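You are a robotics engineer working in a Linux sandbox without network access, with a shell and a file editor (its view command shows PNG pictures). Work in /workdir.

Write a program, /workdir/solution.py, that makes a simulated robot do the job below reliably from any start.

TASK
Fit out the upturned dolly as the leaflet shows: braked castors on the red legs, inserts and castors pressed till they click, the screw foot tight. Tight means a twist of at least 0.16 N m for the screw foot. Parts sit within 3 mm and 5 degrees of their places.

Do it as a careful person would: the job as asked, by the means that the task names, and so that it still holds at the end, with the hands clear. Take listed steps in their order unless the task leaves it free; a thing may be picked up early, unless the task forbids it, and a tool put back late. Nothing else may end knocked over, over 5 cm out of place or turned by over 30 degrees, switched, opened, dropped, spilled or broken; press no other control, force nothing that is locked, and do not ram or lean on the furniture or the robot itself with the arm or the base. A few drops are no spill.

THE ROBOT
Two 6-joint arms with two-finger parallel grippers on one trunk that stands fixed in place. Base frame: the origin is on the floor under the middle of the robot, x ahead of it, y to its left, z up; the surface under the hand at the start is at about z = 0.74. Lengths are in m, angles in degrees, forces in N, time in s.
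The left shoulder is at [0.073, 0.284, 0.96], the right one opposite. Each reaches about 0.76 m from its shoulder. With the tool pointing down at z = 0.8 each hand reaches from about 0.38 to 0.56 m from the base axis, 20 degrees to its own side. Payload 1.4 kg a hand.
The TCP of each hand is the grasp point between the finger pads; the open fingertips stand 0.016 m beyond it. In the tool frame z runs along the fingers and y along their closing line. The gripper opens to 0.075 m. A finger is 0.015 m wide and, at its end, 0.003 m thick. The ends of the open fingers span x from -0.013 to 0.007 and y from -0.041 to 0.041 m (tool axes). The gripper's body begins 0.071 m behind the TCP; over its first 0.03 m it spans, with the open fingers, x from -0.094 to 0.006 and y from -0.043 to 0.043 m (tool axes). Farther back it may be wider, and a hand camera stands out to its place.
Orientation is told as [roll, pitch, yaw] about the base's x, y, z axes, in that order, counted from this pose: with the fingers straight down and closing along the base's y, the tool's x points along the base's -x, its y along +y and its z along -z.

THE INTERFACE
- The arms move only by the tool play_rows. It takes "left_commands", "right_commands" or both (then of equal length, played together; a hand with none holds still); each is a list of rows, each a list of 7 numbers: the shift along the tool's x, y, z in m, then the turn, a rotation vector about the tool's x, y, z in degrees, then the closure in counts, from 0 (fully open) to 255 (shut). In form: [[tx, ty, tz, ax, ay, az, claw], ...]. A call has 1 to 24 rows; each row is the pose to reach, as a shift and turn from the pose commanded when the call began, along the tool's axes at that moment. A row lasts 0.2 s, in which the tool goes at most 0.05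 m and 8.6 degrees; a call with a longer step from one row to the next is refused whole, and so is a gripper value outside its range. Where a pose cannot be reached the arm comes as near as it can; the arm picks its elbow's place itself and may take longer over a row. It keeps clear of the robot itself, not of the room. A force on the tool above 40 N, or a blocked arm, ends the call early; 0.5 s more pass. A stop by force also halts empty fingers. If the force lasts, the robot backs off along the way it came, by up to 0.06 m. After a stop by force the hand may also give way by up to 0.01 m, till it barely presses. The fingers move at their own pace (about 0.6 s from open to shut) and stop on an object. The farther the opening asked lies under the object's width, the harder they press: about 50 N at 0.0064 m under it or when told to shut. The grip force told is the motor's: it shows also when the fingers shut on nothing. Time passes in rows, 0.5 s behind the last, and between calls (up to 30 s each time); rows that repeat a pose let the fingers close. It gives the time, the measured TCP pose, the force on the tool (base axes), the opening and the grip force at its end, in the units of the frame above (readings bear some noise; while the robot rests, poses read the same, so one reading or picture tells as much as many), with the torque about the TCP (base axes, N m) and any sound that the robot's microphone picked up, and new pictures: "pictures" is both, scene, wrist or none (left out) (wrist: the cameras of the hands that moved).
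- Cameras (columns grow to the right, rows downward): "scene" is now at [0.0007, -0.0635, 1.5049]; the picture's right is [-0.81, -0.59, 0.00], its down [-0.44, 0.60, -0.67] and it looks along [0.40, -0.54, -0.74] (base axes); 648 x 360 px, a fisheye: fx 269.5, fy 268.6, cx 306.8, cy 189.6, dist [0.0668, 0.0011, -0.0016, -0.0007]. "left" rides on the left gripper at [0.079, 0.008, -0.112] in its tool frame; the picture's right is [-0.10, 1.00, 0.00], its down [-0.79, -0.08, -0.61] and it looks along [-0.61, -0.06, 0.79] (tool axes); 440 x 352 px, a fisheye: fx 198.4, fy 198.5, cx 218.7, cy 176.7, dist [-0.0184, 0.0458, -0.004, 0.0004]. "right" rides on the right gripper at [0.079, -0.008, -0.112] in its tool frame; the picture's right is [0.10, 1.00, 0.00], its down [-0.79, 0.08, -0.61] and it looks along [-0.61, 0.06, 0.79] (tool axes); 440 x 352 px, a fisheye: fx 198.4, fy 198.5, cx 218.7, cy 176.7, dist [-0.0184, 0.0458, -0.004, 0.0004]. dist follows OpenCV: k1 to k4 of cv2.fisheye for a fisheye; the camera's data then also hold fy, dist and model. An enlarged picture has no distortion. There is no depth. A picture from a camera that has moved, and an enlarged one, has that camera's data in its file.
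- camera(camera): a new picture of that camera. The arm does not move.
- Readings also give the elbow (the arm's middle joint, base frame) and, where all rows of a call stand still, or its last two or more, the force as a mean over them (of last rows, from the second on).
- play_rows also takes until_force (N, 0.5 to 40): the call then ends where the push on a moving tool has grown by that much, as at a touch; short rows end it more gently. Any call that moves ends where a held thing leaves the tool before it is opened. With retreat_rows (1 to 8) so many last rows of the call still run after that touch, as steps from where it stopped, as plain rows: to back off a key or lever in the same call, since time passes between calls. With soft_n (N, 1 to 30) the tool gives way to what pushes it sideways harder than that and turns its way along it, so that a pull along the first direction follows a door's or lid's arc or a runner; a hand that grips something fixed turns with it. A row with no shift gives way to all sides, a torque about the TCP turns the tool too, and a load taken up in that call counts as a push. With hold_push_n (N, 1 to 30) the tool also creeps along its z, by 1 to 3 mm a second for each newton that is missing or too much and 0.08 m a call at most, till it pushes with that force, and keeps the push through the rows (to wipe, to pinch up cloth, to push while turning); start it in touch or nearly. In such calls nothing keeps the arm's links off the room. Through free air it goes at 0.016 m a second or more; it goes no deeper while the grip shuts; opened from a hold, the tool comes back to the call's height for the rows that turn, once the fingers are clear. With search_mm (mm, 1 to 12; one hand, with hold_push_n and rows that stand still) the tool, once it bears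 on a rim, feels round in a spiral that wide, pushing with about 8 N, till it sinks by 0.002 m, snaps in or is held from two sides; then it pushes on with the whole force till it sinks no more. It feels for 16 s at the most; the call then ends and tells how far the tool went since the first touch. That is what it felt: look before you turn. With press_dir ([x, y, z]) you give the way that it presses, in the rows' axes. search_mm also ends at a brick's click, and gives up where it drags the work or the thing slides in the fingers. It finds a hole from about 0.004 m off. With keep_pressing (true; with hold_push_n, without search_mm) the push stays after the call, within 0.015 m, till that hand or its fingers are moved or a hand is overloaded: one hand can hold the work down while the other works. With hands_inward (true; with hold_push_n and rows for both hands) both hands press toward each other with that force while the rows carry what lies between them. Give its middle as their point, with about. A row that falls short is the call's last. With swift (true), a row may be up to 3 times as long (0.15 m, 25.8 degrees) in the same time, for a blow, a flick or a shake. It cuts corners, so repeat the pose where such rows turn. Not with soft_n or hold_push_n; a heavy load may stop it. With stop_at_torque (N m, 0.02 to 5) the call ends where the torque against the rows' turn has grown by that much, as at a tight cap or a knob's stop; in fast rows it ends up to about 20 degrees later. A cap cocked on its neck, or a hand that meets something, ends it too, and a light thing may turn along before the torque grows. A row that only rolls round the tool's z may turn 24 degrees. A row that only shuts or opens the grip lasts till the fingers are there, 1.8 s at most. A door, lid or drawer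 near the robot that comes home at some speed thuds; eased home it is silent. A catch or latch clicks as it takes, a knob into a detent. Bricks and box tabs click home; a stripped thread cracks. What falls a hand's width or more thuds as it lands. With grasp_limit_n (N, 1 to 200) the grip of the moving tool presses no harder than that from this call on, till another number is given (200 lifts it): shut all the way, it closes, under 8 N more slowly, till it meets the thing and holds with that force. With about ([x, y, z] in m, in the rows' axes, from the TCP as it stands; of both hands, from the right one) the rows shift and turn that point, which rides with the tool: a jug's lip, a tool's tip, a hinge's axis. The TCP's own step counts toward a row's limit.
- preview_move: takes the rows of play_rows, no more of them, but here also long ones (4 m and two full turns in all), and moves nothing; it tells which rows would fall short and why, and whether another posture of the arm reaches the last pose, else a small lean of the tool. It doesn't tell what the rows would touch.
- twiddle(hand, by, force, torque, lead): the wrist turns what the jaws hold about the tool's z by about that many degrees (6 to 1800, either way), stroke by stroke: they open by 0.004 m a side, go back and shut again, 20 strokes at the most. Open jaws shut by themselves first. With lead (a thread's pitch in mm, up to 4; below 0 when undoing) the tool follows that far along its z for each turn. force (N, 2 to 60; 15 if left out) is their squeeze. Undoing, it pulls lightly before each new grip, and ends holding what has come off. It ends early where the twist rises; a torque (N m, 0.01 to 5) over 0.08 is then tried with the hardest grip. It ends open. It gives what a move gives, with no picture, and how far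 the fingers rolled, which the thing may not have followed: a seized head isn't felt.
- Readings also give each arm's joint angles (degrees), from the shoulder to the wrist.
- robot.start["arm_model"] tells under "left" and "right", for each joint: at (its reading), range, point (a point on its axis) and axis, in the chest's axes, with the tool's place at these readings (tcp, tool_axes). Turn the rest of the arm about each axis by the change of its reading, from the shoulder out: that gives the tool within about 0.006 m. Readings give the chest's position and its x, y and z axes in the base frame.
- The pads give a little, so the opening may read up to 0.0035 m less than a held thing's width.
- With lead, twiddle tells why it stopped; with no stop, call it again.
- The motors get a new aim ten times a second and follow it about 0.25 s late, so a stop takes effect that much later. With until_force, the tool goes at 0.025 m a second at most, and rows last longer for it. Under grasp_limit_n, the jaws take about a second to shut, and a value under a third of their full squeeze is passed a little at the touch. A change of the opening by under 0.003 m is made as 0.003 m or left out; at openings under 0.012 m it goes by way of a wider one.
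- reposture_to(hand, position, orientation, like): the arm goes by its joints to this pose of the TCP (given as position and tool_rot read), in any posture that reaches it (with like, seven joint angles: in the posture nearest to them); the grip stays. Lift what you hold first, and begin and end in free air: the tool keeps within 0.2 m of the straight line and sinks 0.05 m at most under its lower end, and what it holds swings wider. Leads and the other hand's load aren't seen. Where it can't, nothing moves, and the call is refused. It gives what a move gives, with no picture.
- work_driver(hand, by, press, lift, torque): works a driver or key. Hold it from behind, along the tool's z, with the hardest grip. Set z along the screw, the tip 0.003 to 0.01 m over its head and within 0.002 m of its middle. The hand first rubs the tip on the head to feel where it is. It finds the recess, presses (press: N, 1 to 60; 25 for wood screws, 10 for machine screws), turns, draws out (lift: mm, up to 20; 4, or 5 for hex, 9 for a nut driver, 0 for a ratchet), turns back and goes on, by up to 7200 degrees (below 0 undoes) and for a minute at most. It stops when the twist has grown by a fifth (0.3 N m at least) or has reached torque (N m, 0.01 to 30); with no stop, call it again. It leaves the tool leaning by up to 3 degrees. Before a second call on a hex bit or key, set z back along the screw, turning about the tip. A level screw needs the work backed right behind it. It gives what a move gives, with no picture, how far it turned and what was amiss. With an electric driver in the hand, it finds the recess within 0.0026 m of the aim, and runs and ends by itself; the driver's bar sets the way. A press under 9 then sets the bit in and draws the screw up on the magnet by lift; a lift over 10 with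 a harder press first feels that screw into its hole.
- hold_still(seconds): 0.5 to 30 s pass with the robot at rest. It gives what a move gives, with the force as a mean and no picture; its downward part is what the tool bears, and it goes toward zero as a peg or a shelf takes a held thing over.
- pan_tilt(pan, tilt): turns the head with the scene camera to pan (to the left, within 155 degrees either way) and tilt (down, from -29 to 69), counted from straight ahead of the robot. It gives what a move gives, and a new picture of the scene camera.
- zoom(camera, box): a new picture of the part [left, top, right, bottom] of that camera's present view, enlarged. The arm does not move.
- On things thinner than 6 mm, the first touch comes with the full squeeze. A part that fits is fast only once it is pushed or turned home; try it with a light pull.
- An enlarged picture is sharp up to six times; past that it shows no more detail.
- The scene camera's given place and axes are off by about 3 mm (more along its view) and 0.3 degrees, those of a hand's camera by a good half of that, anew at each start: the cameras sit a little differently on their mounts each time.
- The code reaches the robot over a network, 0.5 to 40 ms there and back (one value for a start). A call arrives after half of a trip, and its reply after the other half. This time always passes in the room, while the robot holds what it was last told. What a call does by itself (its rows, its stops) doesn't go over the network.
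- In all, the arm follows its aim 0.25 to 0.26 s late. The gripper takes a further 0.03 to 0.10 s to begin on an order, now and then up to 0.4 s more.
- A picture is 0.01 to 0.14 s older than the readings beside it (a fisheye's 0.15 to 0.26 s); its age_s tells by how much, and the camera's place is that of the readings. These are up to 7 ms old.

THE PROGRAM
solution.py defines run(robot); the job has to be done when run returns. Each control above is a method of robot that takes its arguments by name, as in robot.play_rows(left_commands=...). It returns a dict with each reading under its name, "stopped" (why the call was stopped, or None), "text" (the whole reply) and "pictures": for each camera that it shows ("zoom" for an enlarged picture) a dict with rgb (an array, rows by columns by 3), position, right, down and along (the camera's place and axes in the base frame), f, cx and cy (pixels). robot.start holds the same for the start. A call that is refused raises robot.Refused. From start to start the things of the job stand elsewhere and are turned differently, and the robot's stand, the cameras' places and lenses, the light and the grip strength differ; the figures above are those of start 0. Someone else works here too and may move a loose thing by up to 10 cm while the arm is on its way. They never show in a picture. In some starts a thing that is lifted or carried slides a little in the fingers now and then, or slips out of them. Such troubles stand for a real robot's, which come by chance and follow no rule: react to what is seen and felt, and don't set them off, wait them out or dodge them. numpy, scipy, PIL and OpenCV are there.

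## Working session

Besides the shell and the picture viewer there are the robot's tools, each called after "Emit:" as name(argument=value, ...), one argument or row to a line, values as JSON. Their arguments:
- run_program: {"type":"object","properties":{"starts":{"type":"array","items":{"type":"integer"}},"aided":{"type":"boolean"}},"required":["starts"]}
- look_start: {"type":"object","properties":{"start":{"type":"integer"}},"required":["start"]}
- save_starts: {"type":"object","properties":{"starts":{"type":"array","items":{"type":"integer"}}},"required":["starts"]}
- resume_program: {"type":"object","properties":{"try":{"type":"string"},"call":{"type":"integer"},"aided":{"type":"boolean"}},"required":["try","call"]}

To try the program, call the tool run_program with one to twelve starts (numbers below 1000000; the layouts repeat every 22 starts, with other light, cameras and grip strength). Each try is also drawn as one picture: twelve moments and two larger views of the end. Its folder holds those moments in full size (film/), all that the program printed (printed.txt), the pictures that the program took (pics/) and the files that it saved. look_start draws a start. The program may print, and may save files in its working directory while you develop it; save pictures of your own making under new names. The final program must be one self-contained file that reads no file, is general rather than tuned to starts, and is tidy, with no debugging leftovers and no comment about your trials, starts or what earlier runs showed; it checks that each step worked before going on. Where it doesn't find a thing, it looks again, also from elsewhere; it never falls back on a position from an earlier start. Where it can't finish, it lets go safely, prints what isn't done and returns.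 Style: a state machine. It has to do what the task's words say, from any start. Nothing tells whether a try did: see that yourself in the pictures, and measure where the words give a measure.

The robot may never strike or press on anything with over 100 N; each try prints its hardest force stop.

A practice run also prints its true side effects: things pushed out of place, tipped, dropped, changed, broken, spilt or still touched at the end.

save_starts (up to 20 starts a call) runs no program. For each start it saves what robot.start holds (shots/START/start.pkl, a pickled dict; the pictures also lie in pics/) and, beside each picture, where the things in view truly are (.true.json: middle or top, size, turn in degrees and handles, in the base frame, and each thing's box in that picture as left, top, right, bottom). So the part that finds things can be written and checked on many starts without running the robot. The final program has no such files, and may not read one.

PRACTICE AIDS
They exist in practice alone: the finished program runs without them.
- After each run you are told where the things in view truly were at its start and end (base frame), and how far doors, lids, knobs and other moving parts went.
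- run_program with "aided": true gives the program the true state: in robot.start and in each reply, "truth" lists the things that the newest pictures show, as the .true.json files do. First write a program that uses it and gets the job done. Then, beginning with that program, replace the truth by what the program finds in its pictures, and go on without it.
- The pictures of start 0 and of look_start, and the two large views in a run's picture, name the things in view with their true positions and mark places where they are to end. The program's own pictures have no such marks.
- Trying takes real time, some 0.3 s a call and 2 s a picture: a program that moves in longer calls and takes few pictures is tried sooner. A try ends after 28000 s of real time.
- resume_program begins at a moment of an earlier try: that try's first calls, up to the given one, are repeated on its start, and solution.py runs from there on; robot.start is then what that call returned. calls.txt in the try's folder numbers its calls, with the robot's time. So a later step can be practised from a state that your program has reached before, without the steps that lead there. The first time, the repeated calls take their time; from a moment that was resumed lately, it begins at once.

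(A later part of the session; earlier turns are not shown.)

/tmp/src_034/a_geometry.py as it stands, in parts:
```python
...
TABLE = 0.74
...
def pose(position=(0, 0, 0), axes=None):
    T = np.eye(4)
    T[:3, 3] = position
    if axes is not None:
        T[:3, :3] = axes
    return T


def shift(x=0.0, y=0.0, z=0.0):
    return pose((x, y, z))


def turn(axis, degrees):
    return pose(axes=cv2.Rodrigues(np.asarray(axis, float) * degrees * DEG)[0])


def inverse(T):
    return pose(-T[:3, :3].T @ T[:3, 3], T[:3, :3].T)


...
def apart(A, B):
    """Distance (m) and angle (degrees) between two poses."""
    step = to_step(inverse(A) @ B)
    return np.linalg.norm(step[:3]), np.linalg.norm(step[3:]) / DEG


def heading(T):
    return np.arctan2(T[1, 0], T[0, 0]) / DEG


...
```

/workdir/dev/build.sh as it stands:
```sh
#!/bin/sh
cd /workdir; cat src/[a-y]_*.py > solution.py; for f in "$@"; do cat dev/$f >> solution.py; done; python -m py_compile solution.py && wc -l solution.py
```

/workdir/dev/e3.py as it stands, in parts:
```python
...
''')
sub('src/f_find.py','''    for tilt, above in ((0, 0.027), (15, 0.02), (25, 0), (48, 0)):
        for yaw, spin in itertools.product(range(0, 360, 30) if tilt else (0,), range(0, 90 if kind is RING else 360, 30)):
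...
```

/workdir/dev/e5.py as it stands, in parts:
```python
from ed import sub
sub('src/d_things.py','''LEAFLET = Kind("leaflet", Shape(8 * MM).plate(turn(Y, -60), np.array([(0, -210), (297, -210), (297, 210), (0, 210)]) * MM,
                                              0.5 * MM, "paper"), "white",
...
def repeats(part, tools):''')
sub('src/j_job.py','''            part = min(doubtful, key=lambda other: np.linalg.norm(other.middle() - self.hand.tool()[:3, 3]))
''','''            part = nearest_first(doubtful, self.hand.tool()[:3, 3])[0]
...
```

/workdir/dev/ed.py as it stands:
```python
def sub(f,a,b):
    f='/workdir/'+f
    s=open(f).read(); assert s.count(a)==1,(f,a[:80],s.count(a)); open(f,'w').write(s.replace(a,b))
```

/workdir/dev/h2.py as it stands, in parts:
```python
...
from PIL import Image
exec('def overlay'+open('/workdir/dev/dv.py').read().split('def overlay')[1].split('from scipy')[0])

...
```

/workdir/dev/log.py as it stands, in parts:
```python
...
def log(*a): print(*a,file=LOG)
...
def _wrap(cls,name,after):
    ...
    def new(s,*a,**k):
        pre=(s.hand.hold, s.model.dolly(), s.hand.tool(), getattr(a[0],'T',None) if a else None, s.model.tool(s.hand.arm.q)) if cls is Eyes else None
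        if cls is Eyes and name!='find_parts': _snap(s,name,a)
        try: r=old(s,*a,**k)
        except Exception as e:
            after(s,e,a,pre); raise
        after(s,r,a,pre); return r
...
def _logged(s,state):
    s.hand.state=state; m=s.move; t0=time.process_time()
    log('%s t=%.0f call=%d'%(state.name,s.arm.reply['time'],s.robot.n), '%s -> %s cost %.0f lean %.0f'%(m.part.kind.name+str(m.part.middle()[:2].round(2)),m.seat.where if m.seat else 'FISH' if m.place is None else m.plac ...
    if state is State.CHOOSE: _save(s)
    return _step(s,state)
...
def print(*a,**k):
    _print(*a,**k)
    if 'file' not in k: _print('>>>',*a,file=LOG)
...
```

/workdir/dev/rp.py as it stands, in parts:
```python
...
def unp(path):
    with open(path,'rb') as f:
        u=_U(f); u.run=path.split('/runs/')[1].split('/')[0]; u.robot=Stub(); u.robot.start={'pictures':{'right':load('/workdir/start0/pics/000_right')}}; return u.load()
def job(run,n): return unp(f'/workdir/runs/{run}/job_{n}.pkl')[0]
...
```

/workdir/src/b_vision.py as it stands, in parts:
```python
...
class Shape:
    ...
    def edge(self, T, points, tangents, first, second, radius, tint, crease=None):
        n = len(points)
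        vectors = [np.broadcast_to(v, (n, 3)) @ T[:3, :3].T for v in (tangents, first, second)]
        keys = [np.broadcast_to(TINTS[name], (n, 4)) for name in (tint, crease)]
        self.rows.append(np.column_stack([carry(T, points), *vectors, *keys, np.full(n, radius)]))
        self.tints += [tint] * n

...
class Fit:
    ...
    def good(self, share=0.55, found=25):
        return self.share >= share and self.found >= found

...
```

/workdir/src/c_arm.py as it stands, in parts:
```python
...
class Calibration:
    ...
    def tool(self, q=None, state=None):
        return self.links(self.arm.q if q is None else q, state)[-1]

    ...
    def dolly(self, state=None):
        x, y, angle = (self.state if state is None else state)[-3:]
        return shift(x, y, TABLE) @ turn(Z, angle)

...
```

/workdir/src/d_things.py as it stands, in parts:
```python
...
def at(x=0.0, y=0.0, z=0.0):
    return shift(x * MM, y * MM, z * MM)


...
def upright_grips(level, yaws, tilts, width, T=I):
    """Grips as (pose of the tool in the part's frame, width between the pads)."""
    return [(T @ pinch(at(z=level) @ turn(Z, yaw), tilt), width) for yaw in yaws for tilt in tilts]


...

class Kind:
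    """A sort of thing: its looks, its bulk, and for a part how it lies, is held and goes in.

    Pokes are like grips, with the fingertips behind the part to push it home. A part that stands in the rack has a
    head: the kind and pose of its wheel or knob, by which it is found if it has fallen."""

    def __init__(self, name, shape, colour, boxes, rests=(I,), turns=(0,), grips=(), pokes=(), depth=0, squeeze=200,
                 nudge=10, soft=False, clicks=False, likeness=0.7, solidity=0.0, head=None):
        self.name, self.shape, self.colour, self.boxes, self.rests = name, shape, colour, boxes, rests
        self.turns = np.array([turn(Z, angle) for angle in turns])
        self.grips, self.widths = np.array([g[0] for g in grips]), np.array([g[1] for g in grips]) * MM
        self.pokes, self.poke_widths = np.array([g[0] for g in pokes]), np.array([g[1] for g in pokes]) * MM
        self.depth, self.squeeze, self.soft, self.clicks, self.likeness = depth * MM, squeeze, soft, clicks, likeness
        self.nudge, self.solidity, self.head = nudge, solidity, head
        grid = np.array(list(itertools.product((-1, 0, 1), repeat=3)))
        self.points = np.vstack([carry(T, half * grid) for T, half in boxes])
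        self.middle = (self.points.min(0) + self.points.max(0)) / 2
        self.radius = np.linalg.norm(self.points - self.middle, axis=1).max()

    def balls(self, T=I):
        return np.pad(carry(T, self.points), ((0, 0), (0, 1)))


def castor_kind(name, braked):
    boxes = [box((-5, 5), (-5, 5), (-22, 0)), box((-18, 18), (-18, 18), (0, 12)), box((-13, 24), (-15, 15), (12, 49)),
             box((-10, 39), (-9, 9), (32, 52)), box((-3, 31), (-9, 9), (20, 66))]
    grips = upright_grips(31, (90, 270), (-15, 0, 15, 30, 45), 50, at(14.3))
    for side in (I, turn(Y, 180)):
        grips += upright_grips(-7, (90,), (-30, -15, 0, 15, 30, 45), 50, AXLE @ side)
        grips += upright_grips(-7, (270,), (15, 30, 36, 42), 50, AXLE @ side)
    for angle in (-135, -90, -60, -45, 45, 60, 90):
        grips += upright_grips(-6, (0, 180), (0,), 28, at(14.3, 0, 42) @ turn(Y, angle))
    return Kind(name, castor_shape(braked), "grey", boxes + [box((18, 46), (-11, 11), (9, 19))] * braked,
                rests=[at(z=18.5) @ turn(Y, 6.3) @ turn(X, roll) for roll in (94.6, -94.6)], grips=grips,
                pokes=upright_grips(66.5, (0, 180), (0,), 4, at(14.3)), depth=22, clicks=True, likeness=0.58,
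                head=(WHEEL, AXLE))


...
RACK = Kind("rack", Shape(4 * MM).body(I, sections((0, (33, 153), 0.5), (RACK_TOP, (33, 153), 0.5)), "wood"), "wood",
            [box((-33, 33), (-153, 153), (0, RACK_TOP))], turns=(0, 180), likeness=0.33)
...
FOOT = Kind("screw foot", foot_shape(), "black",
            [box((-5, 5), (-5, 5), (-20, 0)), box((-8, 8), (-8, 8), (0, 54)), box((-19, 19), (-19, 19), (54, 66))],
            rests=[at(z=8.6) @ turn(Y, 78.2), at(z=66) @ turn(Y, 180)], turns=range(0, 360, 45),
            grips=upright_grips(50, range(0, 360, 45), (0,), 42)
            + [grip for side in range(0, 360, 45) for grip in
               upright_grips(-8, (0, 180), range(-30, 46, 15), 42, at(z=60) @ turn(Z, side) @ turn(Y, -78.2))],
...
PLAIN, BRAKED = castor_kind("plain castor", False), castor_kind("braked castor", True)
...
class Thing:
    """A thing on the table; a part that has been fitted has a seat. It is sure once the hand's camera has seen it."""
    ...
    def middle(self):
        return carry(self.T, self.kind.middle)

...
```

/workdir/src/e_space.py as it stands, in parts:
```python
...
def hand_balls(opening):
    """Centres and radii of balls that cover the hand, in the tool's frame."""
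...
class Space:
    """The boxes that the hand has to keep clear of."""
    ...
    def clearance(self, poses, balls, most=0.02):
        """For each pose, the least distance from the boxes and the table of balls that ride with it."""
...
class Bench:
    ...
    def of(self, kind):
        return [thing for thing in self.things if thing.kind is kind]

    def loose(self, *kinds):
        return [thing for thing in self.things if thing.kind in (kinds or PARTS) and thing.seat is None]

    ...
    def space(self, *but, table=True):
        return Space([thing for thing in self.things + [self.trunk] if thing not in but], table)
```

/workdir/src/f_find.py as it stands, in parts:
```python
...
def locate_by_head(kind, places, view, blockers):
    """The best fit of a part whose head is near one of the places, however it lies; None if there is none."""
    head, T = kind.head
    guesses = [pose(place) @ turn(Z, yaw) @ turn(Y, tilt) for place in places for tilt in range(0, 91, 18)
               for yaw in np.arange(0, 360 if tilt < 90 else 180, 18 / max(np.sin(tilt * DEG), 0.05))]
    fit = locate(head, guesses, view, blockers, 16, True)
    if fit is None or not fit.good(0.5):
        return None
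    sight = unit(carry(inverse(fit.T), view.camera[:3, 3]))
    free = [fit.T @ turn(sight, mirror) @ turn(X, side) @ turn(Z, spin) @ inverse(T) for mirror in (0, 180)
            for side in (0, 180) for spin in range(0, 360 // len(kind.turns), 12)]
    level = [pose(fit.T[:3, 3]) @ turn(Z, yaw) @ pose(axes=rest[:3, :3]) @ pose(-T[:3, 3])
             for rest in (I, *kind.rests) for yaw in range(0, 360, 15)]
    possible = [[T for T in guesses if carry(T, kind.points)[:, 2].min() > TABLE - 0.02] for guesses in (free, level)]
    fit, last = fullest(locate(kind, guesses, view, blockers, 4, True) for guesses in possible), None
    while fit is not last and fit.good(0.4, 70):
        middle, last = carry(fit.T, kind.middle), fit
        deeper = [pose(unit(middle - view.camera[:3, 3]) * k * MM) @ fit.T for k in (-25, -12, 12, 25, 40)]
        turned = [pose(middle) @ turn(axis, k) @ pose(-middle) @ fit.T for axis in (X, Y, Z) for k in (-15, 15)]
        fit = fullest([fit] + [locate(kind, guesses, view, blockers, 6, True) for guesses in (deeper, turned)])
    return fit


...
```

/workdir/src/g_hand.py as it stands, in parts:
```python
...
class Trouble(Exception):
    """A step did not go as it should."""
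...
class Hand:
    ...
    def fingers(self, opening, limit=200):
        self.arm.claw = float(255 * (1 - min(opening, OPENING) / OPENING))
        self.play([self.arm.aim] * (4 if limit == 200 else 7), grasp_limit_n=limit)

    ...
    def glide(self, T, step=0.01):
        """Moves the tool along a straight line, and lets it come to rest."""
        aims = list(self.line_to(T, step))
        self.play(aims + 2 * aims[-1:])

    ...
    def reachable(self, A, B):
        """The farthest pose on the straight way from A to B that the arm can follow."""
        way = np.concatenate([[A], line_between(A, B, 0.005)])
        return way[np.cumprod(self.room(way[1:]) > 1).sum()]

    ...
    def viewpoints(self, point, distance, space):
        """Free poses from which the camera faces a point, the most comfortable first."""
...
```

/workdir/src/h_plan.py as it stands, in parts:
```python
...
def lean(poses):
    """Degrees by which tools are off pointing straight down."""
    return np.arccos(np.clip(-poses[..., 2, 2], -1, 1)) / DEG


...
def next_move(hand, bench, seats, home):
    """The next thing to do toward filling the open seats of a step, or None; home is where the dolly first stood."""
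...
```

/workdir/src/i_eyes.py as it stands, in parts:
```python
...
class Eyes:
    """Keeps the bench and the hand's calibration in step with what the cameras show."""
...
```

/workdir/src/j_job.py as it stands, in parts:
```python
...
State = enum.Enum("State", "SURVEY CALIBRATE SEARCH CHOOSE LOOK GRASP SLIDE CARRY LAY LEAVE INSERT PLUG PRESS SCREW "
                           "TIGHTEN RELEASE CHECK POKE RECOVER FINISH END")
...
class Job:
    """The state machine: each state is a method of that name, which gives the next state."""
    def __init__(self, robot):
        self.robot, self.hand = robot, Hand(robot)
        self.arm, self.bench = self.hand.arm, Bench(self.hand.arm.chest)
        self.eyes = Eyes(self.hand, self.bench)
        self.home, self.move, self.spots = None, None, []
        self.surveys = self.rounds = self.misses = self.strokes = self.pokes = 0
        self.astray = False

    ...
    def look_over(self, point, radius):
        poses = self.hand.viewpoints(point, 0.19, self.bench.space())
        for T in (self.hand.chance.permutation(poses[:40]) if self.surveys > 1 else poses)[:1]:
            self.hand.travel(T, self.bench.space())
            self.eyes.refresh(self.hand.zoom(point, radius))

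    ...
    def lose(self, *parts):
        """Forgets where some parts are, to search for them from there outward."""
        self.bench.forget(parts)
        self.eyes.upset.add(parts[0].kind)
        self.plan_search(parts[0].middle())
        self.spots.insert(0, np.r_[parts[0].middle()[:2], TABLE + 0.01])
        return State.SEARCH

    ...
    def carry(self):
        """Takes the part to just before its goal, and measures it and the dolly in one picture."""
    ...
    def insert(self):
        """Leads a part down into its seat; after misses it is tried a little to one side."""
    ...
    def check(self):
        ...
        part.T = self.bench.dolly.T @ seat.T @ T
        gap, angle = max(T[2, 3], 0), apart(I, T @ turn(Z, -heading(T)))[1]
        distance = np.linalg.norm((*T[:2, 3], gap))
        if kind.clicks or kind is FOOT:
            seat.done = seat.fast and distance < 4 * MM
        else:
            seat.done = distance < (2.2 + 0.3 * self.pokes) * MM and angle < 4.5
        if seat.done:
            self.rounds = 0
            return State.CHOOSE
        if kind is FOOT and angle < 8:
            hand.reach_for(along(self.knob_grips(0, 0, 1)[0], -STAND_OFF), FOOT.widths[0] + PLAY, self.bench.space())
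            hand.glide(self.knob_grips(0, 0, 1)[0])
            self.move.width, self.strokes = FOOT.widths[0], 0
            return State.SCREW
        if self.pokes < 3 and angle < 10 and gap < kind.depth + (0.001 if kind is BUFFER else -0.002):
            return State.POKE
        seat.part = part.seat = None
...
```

View /tmp/a.png

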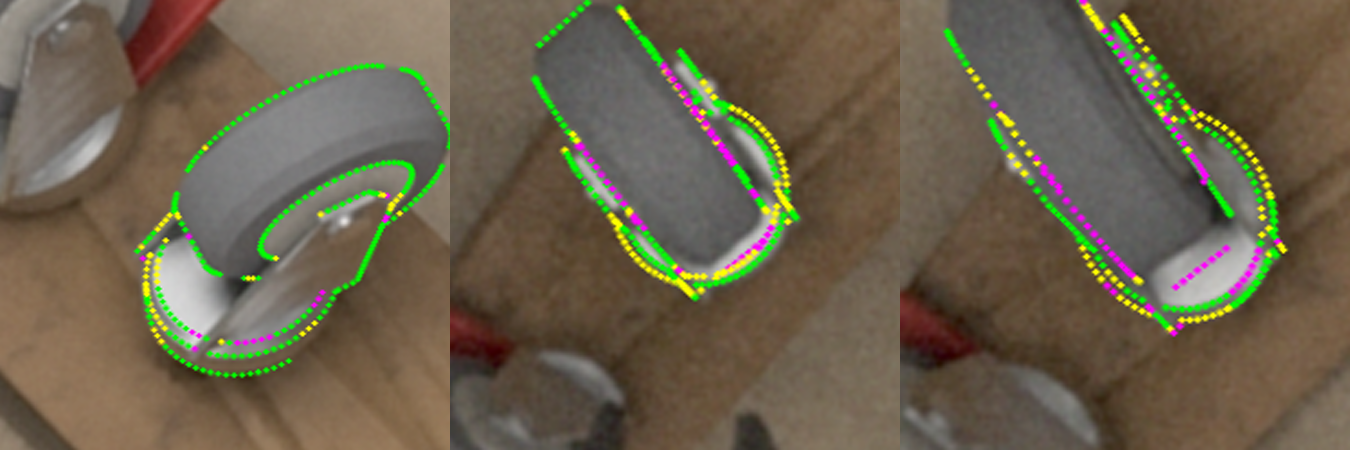

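```bash
cd /workdir; cat > /tmp/e8.py <<'EOF'
import sys; sys.path.insert(0,'/workdir/dev')
from ed import sub
D='src/d_things.py'; J='src/j_job.py'
s=open('/workdir/'+D).read()
a=s.index('    grips = upright_grips(31, (90, 270)'); b=s.index('    return Kind(name, castor_shape')
s=s[:a]+s[b:]
s=s.replace("grips=grips,","grips=castor_grips(),")
s=s.replace('''class Kind:''','''def castor_grips():
    """Across the tread of a standing castor; across it or end to end if it lies flat; by the hub if it is on edge."""
    grips = upright_grips(31, (90, 270), (-15, 0, 15, 30, 45), 50, at(14.3))
    for roll in (90, -90):
        flat = turn(X, roll)
        grips += upright_grips(-7, (roll,), (-30, -15, 0, 15, 30, 45), 50, at(14.3, 0, 42) @ flat)
        grips += upright_grips(-7, (-roll,), (15, 30, 36, 42), 50, at(14.3, 0, 42) @ flat)
        grips += upright_grips(-7, (0,), (0, 15, 30, 45), 67, at(15, 0, 33.5) @ flat)
        grips += upright_grips(-7, (180,), (30, 40), 67, at(17, 0, 33.5) @ flat)
    for angle in (-135, -90, -60, -45, 45, 60, 90):
        grips += upright_grips(-6, (0, 180), (0,), 28, at(14.3, 0, 42) @ turn(Y, angle))
    return grips


class Kind:''')
open('/workdir/'+D,'w').write(s)
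sub(J,'''        poses = self.hand.viewpoints(point, 0.19, self.bench.space())
        for T in (self.hand.chance.permutation(poses[:40]) if self.surveys > 1 else poses)[:1]:
            self.hand.travel''','''        """Looks at a place, from a side that it has not lately been seen from."""
        earlier = [T for place, T in self.looks if np.linalg.norm(place - point) < 0.02]
        poses = self.hand.viewpoints(point, 0.19, self.bench.space())
        for T in sorted(poses, key=lambda T: sum(apart(T, other)[1] < 50 for other in earlier))[:1]:
            self.looks.append((point, T))
            self.hand.travel''')
sub(J,'self.home, self.move, self.spots = None, None, []','self.home, self.move, self.spots, self.looks = None, None, [], []')
sub(J,'''        self.spots.insert(0, np.r_[parts[0].middle()[:2], TABLE + 0.01])
''','''        self.spots[:0] = [np.r_[parts[0].middle()[:2], TABLE + 0.01]] * (3 if parts[0].kind.head else 1)
''')
sub(J,'''            self.rounds = 0
''','''            self.rounds, self.looks = 0, []
''')
EOF
python /tmp/e8.py; dev/build.sh; cat > /tmp/t.py <<'EOF'
import sys; sys.path.insert(0,'/workdir/dev')
from rp import *
k=PLAIN
for g,w in list(zip(k.grips,k.widths))[10:42]:
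    if lean(k.rests[0]@g)<90: print('z',g[:3,2].round(2),'cam',g[:3,0].round(2),'pad',(carry(g,Z*.012)*1e3).round(0),int(lean(k.rests[0]@g)),w, 'self %.1f'%(Space([Thing(BRAKED,I)],table=False).clearance((shift(z=1)@g)[None],hand_balls(w+.008)) [0]*1e3 if 0 else Space([Thing(BRAKED,shift(z=1))],table=False).clearance((shift(z=1)@g)[None],hand_balls(w+.004))[0]*1e3))
for g,w in list(zip(k.grips,k.widths))[42:]:
    print('z',g[:3,2].round(2),'cam',g[:3,0].round(2),'self %.1f'%(Space([Thing(BRAKED,shift(z=1))],table=False).clearance((shift(z=1)@g)[None],hand_balls(w+.004))[0]*1e3))
EOF
python /tmp/t.py
```

```text
2380 solution.py
z [-0.   -0.87 -0.5 ] cam [-0.    0.5  -0.87] pad [14.  0. 42.] 35 0.05 self -0.3
z [-0.   -0.97 -0.26] cam [-0.    0.26 -0.97] pad [14. -1. 42.] 20 0.05 self -0.3
z [ 0. -1. -0.] cam [-0.  0. -1.] pad [14. -3. 42.] 7 0.05 self -0.3
z [ 0.   -0.97  0.26] cam [-0.   -0.26 -0.97] pad [14. -1. 42.] 12 0.05 self -0.3
z [ 0.   -0.87  0.5 ] cam [-0.   -0.5  -0.87] pad [14. -0. 42.] 26 0.05 self -0.3
z [ 0.   -0.71  0.71] cam [-0.   -0.71 -0.71] pad [14.  1. 42.] 40 0.05 self -0.3
z [ 0.   -0.97 -0.26] cam [-0.   -0.26  0.97] pad [14. -1. 42.] 20 0.05 self -0.3
z [ 0.   -0.87 -0.5 ] cam [-0.   -0.5   0.87] pad [14. -0. 42.] 35 0.05 self -0.3
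z [ 0.   -0.81 -0.59] cam [-0.   -0.59  0.81] pad [14.  0. 42.] 41 0.05 self -0.3
z [ 0.   -0.74 -0.67] cam [-0.   -0.67  0.74] pad [14.  1. 42.] 46 0.05 self -0.3
z [ 0. -1. -0.] cam [-1.  0.  0.] pad [15. -3. 34.] 7 0.067 self 2.0
z [ 0.26 -0.97 -0.  ] cam [-0.97 -0.26 -0.  ] pad [15. -1. 34.] 9 0.067 self 2.0
z [ 0.5  -0.87 -0.  ] cam [-0.87 -0.5  -0.  ] pad [15. -0. 34.] 24 0.067 self 1.9
z [ 0.71 -0.71 -0.  ] cam [-0.71 -0.71 -0.  ] pad [15.  1. 34.] 38 0.067 self -0.7
z [-0.5  -0.87 -0.  ] cam [ 0.87 -0.5   0.  ] pad [17. -0. 34.] 36 0.067 self 2.0
z [-0.64 -0.77 -0.  ] cam [ 0.77 -0.64  0.  ] pad [17.  1. 34.] 46 0.067 self 2.0
z [0.71 0.   0.71] cam [ 0.71  0.   -0.71] self 0.8
z [0.71 0.   0.71] cam [-0.71 -0.    0.71] self 0.0
z [ 1.  0. -0.] cam [-0.  0. -1.] self 1.0
z [ 1.  0. -0.] cam [ 0. -0.  1.] self -0.4
z [ 0.87  0.   -0.5 ] cam [-0.5   0.   -0.87] self 1.0
z [ 0.87  0.   -0.5 ] cam [ 0.5  -0.    0.87] self 1.0
z [ 0.71  0.   -0.71] cam [-0.71  0.   -0.71] self 1.0
z [ 0.71  0.   -0.71] cam [ 0.71 -0.    0.71] self 1.0
z [-0.71  0.   -0.71] cam [-0.71  0.    0.71] self 1.0
z [-0.71  0.   -0.71] cam [ 0.71 -0.   -0.71] self 1.0
z [-0.87  0.   -0.5 ] cam [-0.5   0.    0.87] self 1.0
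z [-0.87  0.   -0.5 ] cam [ 0.5  -0.   -0.87] self 1.0
z [-1.  0. -0.] cam [-0.  0.  1.] self 1.0
z [-1.  0. -0.] cam [ 0. -0. -1.] self 1.0
```

```bash
cd /workdir; cat > dev/f7.py <<'EOF'
from rp import *
run,jn,kind=(('040_start22',630,PLAIN),('040_start24',676,BRAKED),('040_start22',600,PLAIN))[int(sys.argv[1])]
J=job(run,jn); part=J.bench.loose(kind)[0]; rack=J.bench.of(RACK)[0]; print(run,'rack',rack.T[:2,3].round(2),round(heading(rack.T)),'dolly',J.bench.dolly.T[:2,3].round(2))
seats=[s for s in J.bench.seats() if s.kind is kind and not s.done]; print([s.where for s in seats]); ry=rack.T[1,3]
for x,y in ((.25,-.02),(.4,-.02),(.5,-.03),(.57,-.06),(.62,-.1),(.4,-.215),(.55,-.2)):
    row=''; t=time.time()
    for rest in kind.rests:
        for yaw in range(0,360,30):
            part.T=shift(x,y,TABLE)@turn(Z,yaw)@pose(-carry(rest,kind.middle)*(1,1,0))@rest
            if J.bench.space(part,table=False).clearance(part.T[None],kind.balls())[0]<0: row+='.'; continue
            m=next_move(J.hand,J.bench,seats,J.home)
            row+='-' if m is None else ('D' if m.seat.where else 'S') if m.seat else 'F' if m.place is None else 'T'
        row+=' '
    print((x,y),row,'%.0fs'%(time.time()-t),flush=True)
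EOF
cd dev; (timeout 550 python f7.py 0 > /tmp/o1.txt 2>&1 & timeout 550 python f7.py 1 > /tmp/o2.txt 2>&1; wait); cat /tmp/o1.txt /tmp/o2.txt | cut -c1-200
```

```text
040_start22 rack [ 0.36 -0.11] 83 dolly [ 0.36 -0.42]
['blue corner 2']
(0.25, -0.02) FFTTT.FFFFF. FFFFF...FFFF  35s
(0.4, -0.02) TTTTTTTTSSTT TTSSTTTTTTTT  48s
(0.5, -0.03) TTTTTTTTSSTT TTSSTTFTTTTT  49s
(0.57, -0.06) TFFFFFTFSTFT TFSTFFTFTTFF  45s
(0.62, -0.1) FFFFFFTFSFFF FFSFFFFFFFFF  34s
(0.4, -0.215) TTTFTTTTTTTT FTFTTTTTTTFT  26s
(0.55, -0.2) FFFTTTFTFFFF FTFTFFFFFFFF  21s
040_start24 rack [ 0.38 -0.14] 97 dolly [ 0.37 -0.42]
['red corner 2']
(0.25, -0.02) TTTTTTFFFFTT FFFFFFTTTFFF  26s
(0.4, -0.02) TTTTTTTTSSTT TTSSTTTTTTTT  20s
(0.5, -0.03) SFTTFTTTSSTT TTSSTTSTTTTT  21s
(0.57, -0.06) TTTFFFTTSTTS TTSTTTTTTTFF  24s
(0.62, -0.1) TTFFFFTTSTST TTSTSTTTFFFF  20s
(0.4, -0.215) TFTTFFTTFTTT TFFTTTT.FTTF  22s
(0.55, -0.2) FFFFTTTSFSTT FSFTTTFFFFTT  21s
```

```bash
cd /workdir; cat > dev/x_res.py <<'EOF'

Job.looks=[]
RESUME='/workdir/runs/040_start24/job_676.pkl'
EOF
dev/build.sh log.py x_res.py; sed -n '674,678p' runs/040_start24/calls.txt | cut -c1-100
```

```text
2498 solution.py
674 1367.2 s play_rows
675 1369.3 s play_rows
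676 1369.3 s zoom
677 1374.6 s play_rows
678 1376.3 s play_rows
```

Emit:
resume_program(
  try="040_start24",
  call=676,
)

```text
start 24: the program ran to its end; ended at 1454 s after 44 calls; force stops 0; side effects: none; picture: runs/042_start24/film.png
truly, at the start (base frame, m): end buffer middle [0.248, -0.729, 0.752], turned -96.0 degrees; bumper ring middle [0.235, 0.015, 0.748], turned -83.0 degrees; end buffer middle [0.312, -0.713, 0.752], turned 75.0 degrees; bumper ring middle [0.324, 0.003, 0.748], turned -114.0 degrees; end buffer middle [0.375, -0.769, 0.752], turned -115.0 degrees; bumper ring middle [0.424, -0.021, 0.748], turned -90.0 degrees; end buffer middle [0.544, -0.721, 0.752], turned 54.0 degrees; bumper ring middle [0.56, -0.036, 0.748], turned -94.0 degrees; leg insert middle [0.377, -0.704, 0.756], turned -80.0 degrees; plain castor middle [0.258, -0.165, 0.792], turned -83.0 degrees; leg insert middle [0.293, -0.655, 0.756], turned -108.0 degrees; plain castor middle [0.443, -0.142, 0.792], turned -83.0 degrees; leg insert middle [0.381, -0.608, 0.756], turned -67.0 degrees; braked castor middle [0.32, -0.161, 0.792], turned -83.0 degrees; leg insert middle [0.446, -0.669, 0.756], turned -81.0 degrees; braked castor middle [0.505, -0.138, 0.792], turned -83.0 degrees
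truly, at the end (base frame, m): end buffer middle [0.458, -0.582, 0.752], turned 90.0 degrees; bumper ring middle [0.278, -0.541, 0.773], turned 180.0 degrees; end buffer middle [0.278, -0.581, 0.752], turned 90.0 degrees; bumper ring middle [0.46, -0.299, 0.773], turned 90.0 degrees; end buffer middle [0.46, -0.259, 0.752], turned -90.0 degrees; bumper ring middle [0.28, -0.297, 0.773], turned 180.0 degrees; end buffer middle [0.28, -0.258, 0.752], turned -90.0 degrees; bumper ring middle [0.459, -0.543, 0.773], turned 180.0 degrees; leg insert middle [0.458, -0.543, 0.799], turned -1.0 degrees; plain castor middle [0.28, -0.308, 0.838], turned -90.0 degrees; leg insert middle [0.46, -0.299, 0.799], turned 89.0 degrees; plain castor middle [0.46, -0.309, 0.838], turned -90.0 degrees; leg insert middle [0.278, -0.541, 0.799], turned 179.0 degrees; braked castor middle [0.279, -0.555, 0.838], turned -89.0 degrees; leg insert middle [0.28, -0.297, 0.799], turned 180.0 degrees; braked castor middle [0.458, -0.557, 0.838], turned -90.0 degrees
grasp: the arm was stopped (stopped in row 8 (right hand): the held thing left the tool; the commanded pose is now the measured one)
The dolly is fitted out.
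```

```bash
cd /workdir; grep -v "^      F" runs/042_start24/log.txt | cut -c1-150 | head -50
```

```text
CHOOSE t=1369 call=0 
LOOK t=1369 call=0 braked castor[ 0.5  -0.14] -> red corner 2 cost 59 lean 14
   reloc #1 braked castor [ 0.5  -0.14] 222/0.74 x3 [ 1.1 -0.2 -1.4  1. ]
GRASP t=1376 call=3 
   trim #2 220/0.72 x1 True [-0.38  0.49  0.29]
   settle [ 0.09 -1.04  0.  ]
   ! 10 play_rows ['stopped in row 8 (right hand): the held thing left the tool; the commanded pose is now the measured one']
>>> grasp: the arm was stopped (stopped in row 8 (right hand): the held thing left the tool; the commanded pose is now the measured one)
RECOVER t=1390 call=11 
SEARCH t=1394 call=14 
   parts #3 missing [0, 0, 0, 0, 0, 0]
SEARCH t=1396 call=16 
CHOOSE t=1396 call=16 
LOOK t=1396 call=16 braked castor[ 0.5  -0.14] -> red corner 2 cost 60 lean 15
   reloc #4 braked castor [ 0.5  -0.14] 219/0.73 x3 [ 0.7  1.8 -1.4  0.2]
GRASP t=1406 call=19 
   trim #5 217/0.71 x1 True [-0.51 -1.4   0.3 ]
   settle [-0.48 -0.01 -0.64]
CARRY t=1417 call=25 
   load #6 193/0.65 x11  [ 0.02  0.03 -0.53] [ 0.16 -0.47  0.21] w 49.0
   dolly #6 55/0.89 x1 [0.05 0.15 0.02] local [0.2  0.01 0.42]
INSERT t=1424 call=28 
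   settle [-0.25  0.76  0.56]
PRESS t=1444 call=38 
   ! 39 play_rows ['heard: snap']
RELEASE t=1445 call=39 twist -0.19
CHECK t=1450 call=42 
   dolly #7 45/1.00 x1 [ 0.11  0.04 -0.02] local [-0.06 -0.22 -0.04]
   seated #7 braked castor 226/0.68 x1 [ 0.29 -0.3  -0.65 -0.36 -0.43 -1.03] fast
CHOOSE t=1450 call=43 
FINISH t=1450 call=43 
>>> The dolly is fitted out.
```

```bash
cd /workdir; python - <<'EOF'
import sys; sys.path.insert(0,'/workdir/dev')
from ed import sub
sub('src/f_find.py','not fit.good(0.5):\n        return None\n    sight','not fit.good(0.5, 65):\n        return None\n    sight')
EOF
cat > dev/x_slip.py <<'EOF'

# dev: let each castor (and in some starts the foot) fall once
SURVEYS=3
_grasp=Job.grasp
def grasp(s):
    part=s.move.part; T=part.T
    r=_grasp(s)
    if r is State.CARRY and part.kind.head:
        if not hasattr(s,'rng'): s.rng=np.random.default_rng(int(abs(s.home[1,3])*1e7)); s.fallen=[]; s.foot=s.rng.random()<.3
        rack=s.bench.of(RACK)[0]; local=carry(inverse(rack.T),T[:3,3]); slot=round(local[1]/.062)
        if abs(local[0])<.01 and slot not in s.fallen and T[2,2]>.99 and (part.kind is not FOOT or s.foot):
            s.fallen.append(slot); hand=s.hand
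            hand.glide(hand.reachable(hand.tool(),pose(np.r_[s.rng.normal(0,.006,2),s.rng.uniform(0,.012)])@hand.tool()))
            hand.fingers(hand.arm.width+.008)
            raise Trouble('DROPPED '+part.kind.name)
    return r
Job.grasp=grasp
_add=Eyes.add
def add(s,parts,sure):
    for p in parts:
        if p.kind.head and p.propped: log('   FOUND',p.kind.name,(p.T@p.kind.head[1])[:3,3].round(3).tolist(),'up',p.T[2,:3])
    return _add(s,parts,sure)
Eyes.add=add
EOF
sed -i "s/m.seat.where if m.seat else/(m.seat.where or 'STAND %.0f'%heading(m.seat.T)) if m.seat else/; s/if cls is Eyes and name!='find_parts': _snap/if cls is Eyes and (name!='find_parts' or s.upset): _snap/" dev/log.py; dev/build.sh log.py x_slip.py; python dev/lint.py; cd dev; (timeout 400 python p1.py 3 2>&1 | tail -25 | cut -c1-150)
```

```text
2518 solution.py
once: ['Image', '__getattr__', '_shaken', 'check', 'choose', 'persistent_id', 'persistent_load', 'plug', 'poke', 'press', 'recover', 'release', 'survey', 't0', 'tighten', 'traceback']
undefined: ['e', 'trouble']
unused in _logged {'t0'}
unused in persistent_id {'s'}
unused in find_class {'s'}
attr never read set()
3 1 44s max 8.4 (b57/0) b17/0 b145/40 | (i40/0) SLIDE40 b94/30 (b104/15) b34/10 | f0/0 | r0/0 r0/0 r0/0 (r117/30) r0/0 | i0/0 i0/0 i0/0 i120/30 | c0/0
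```

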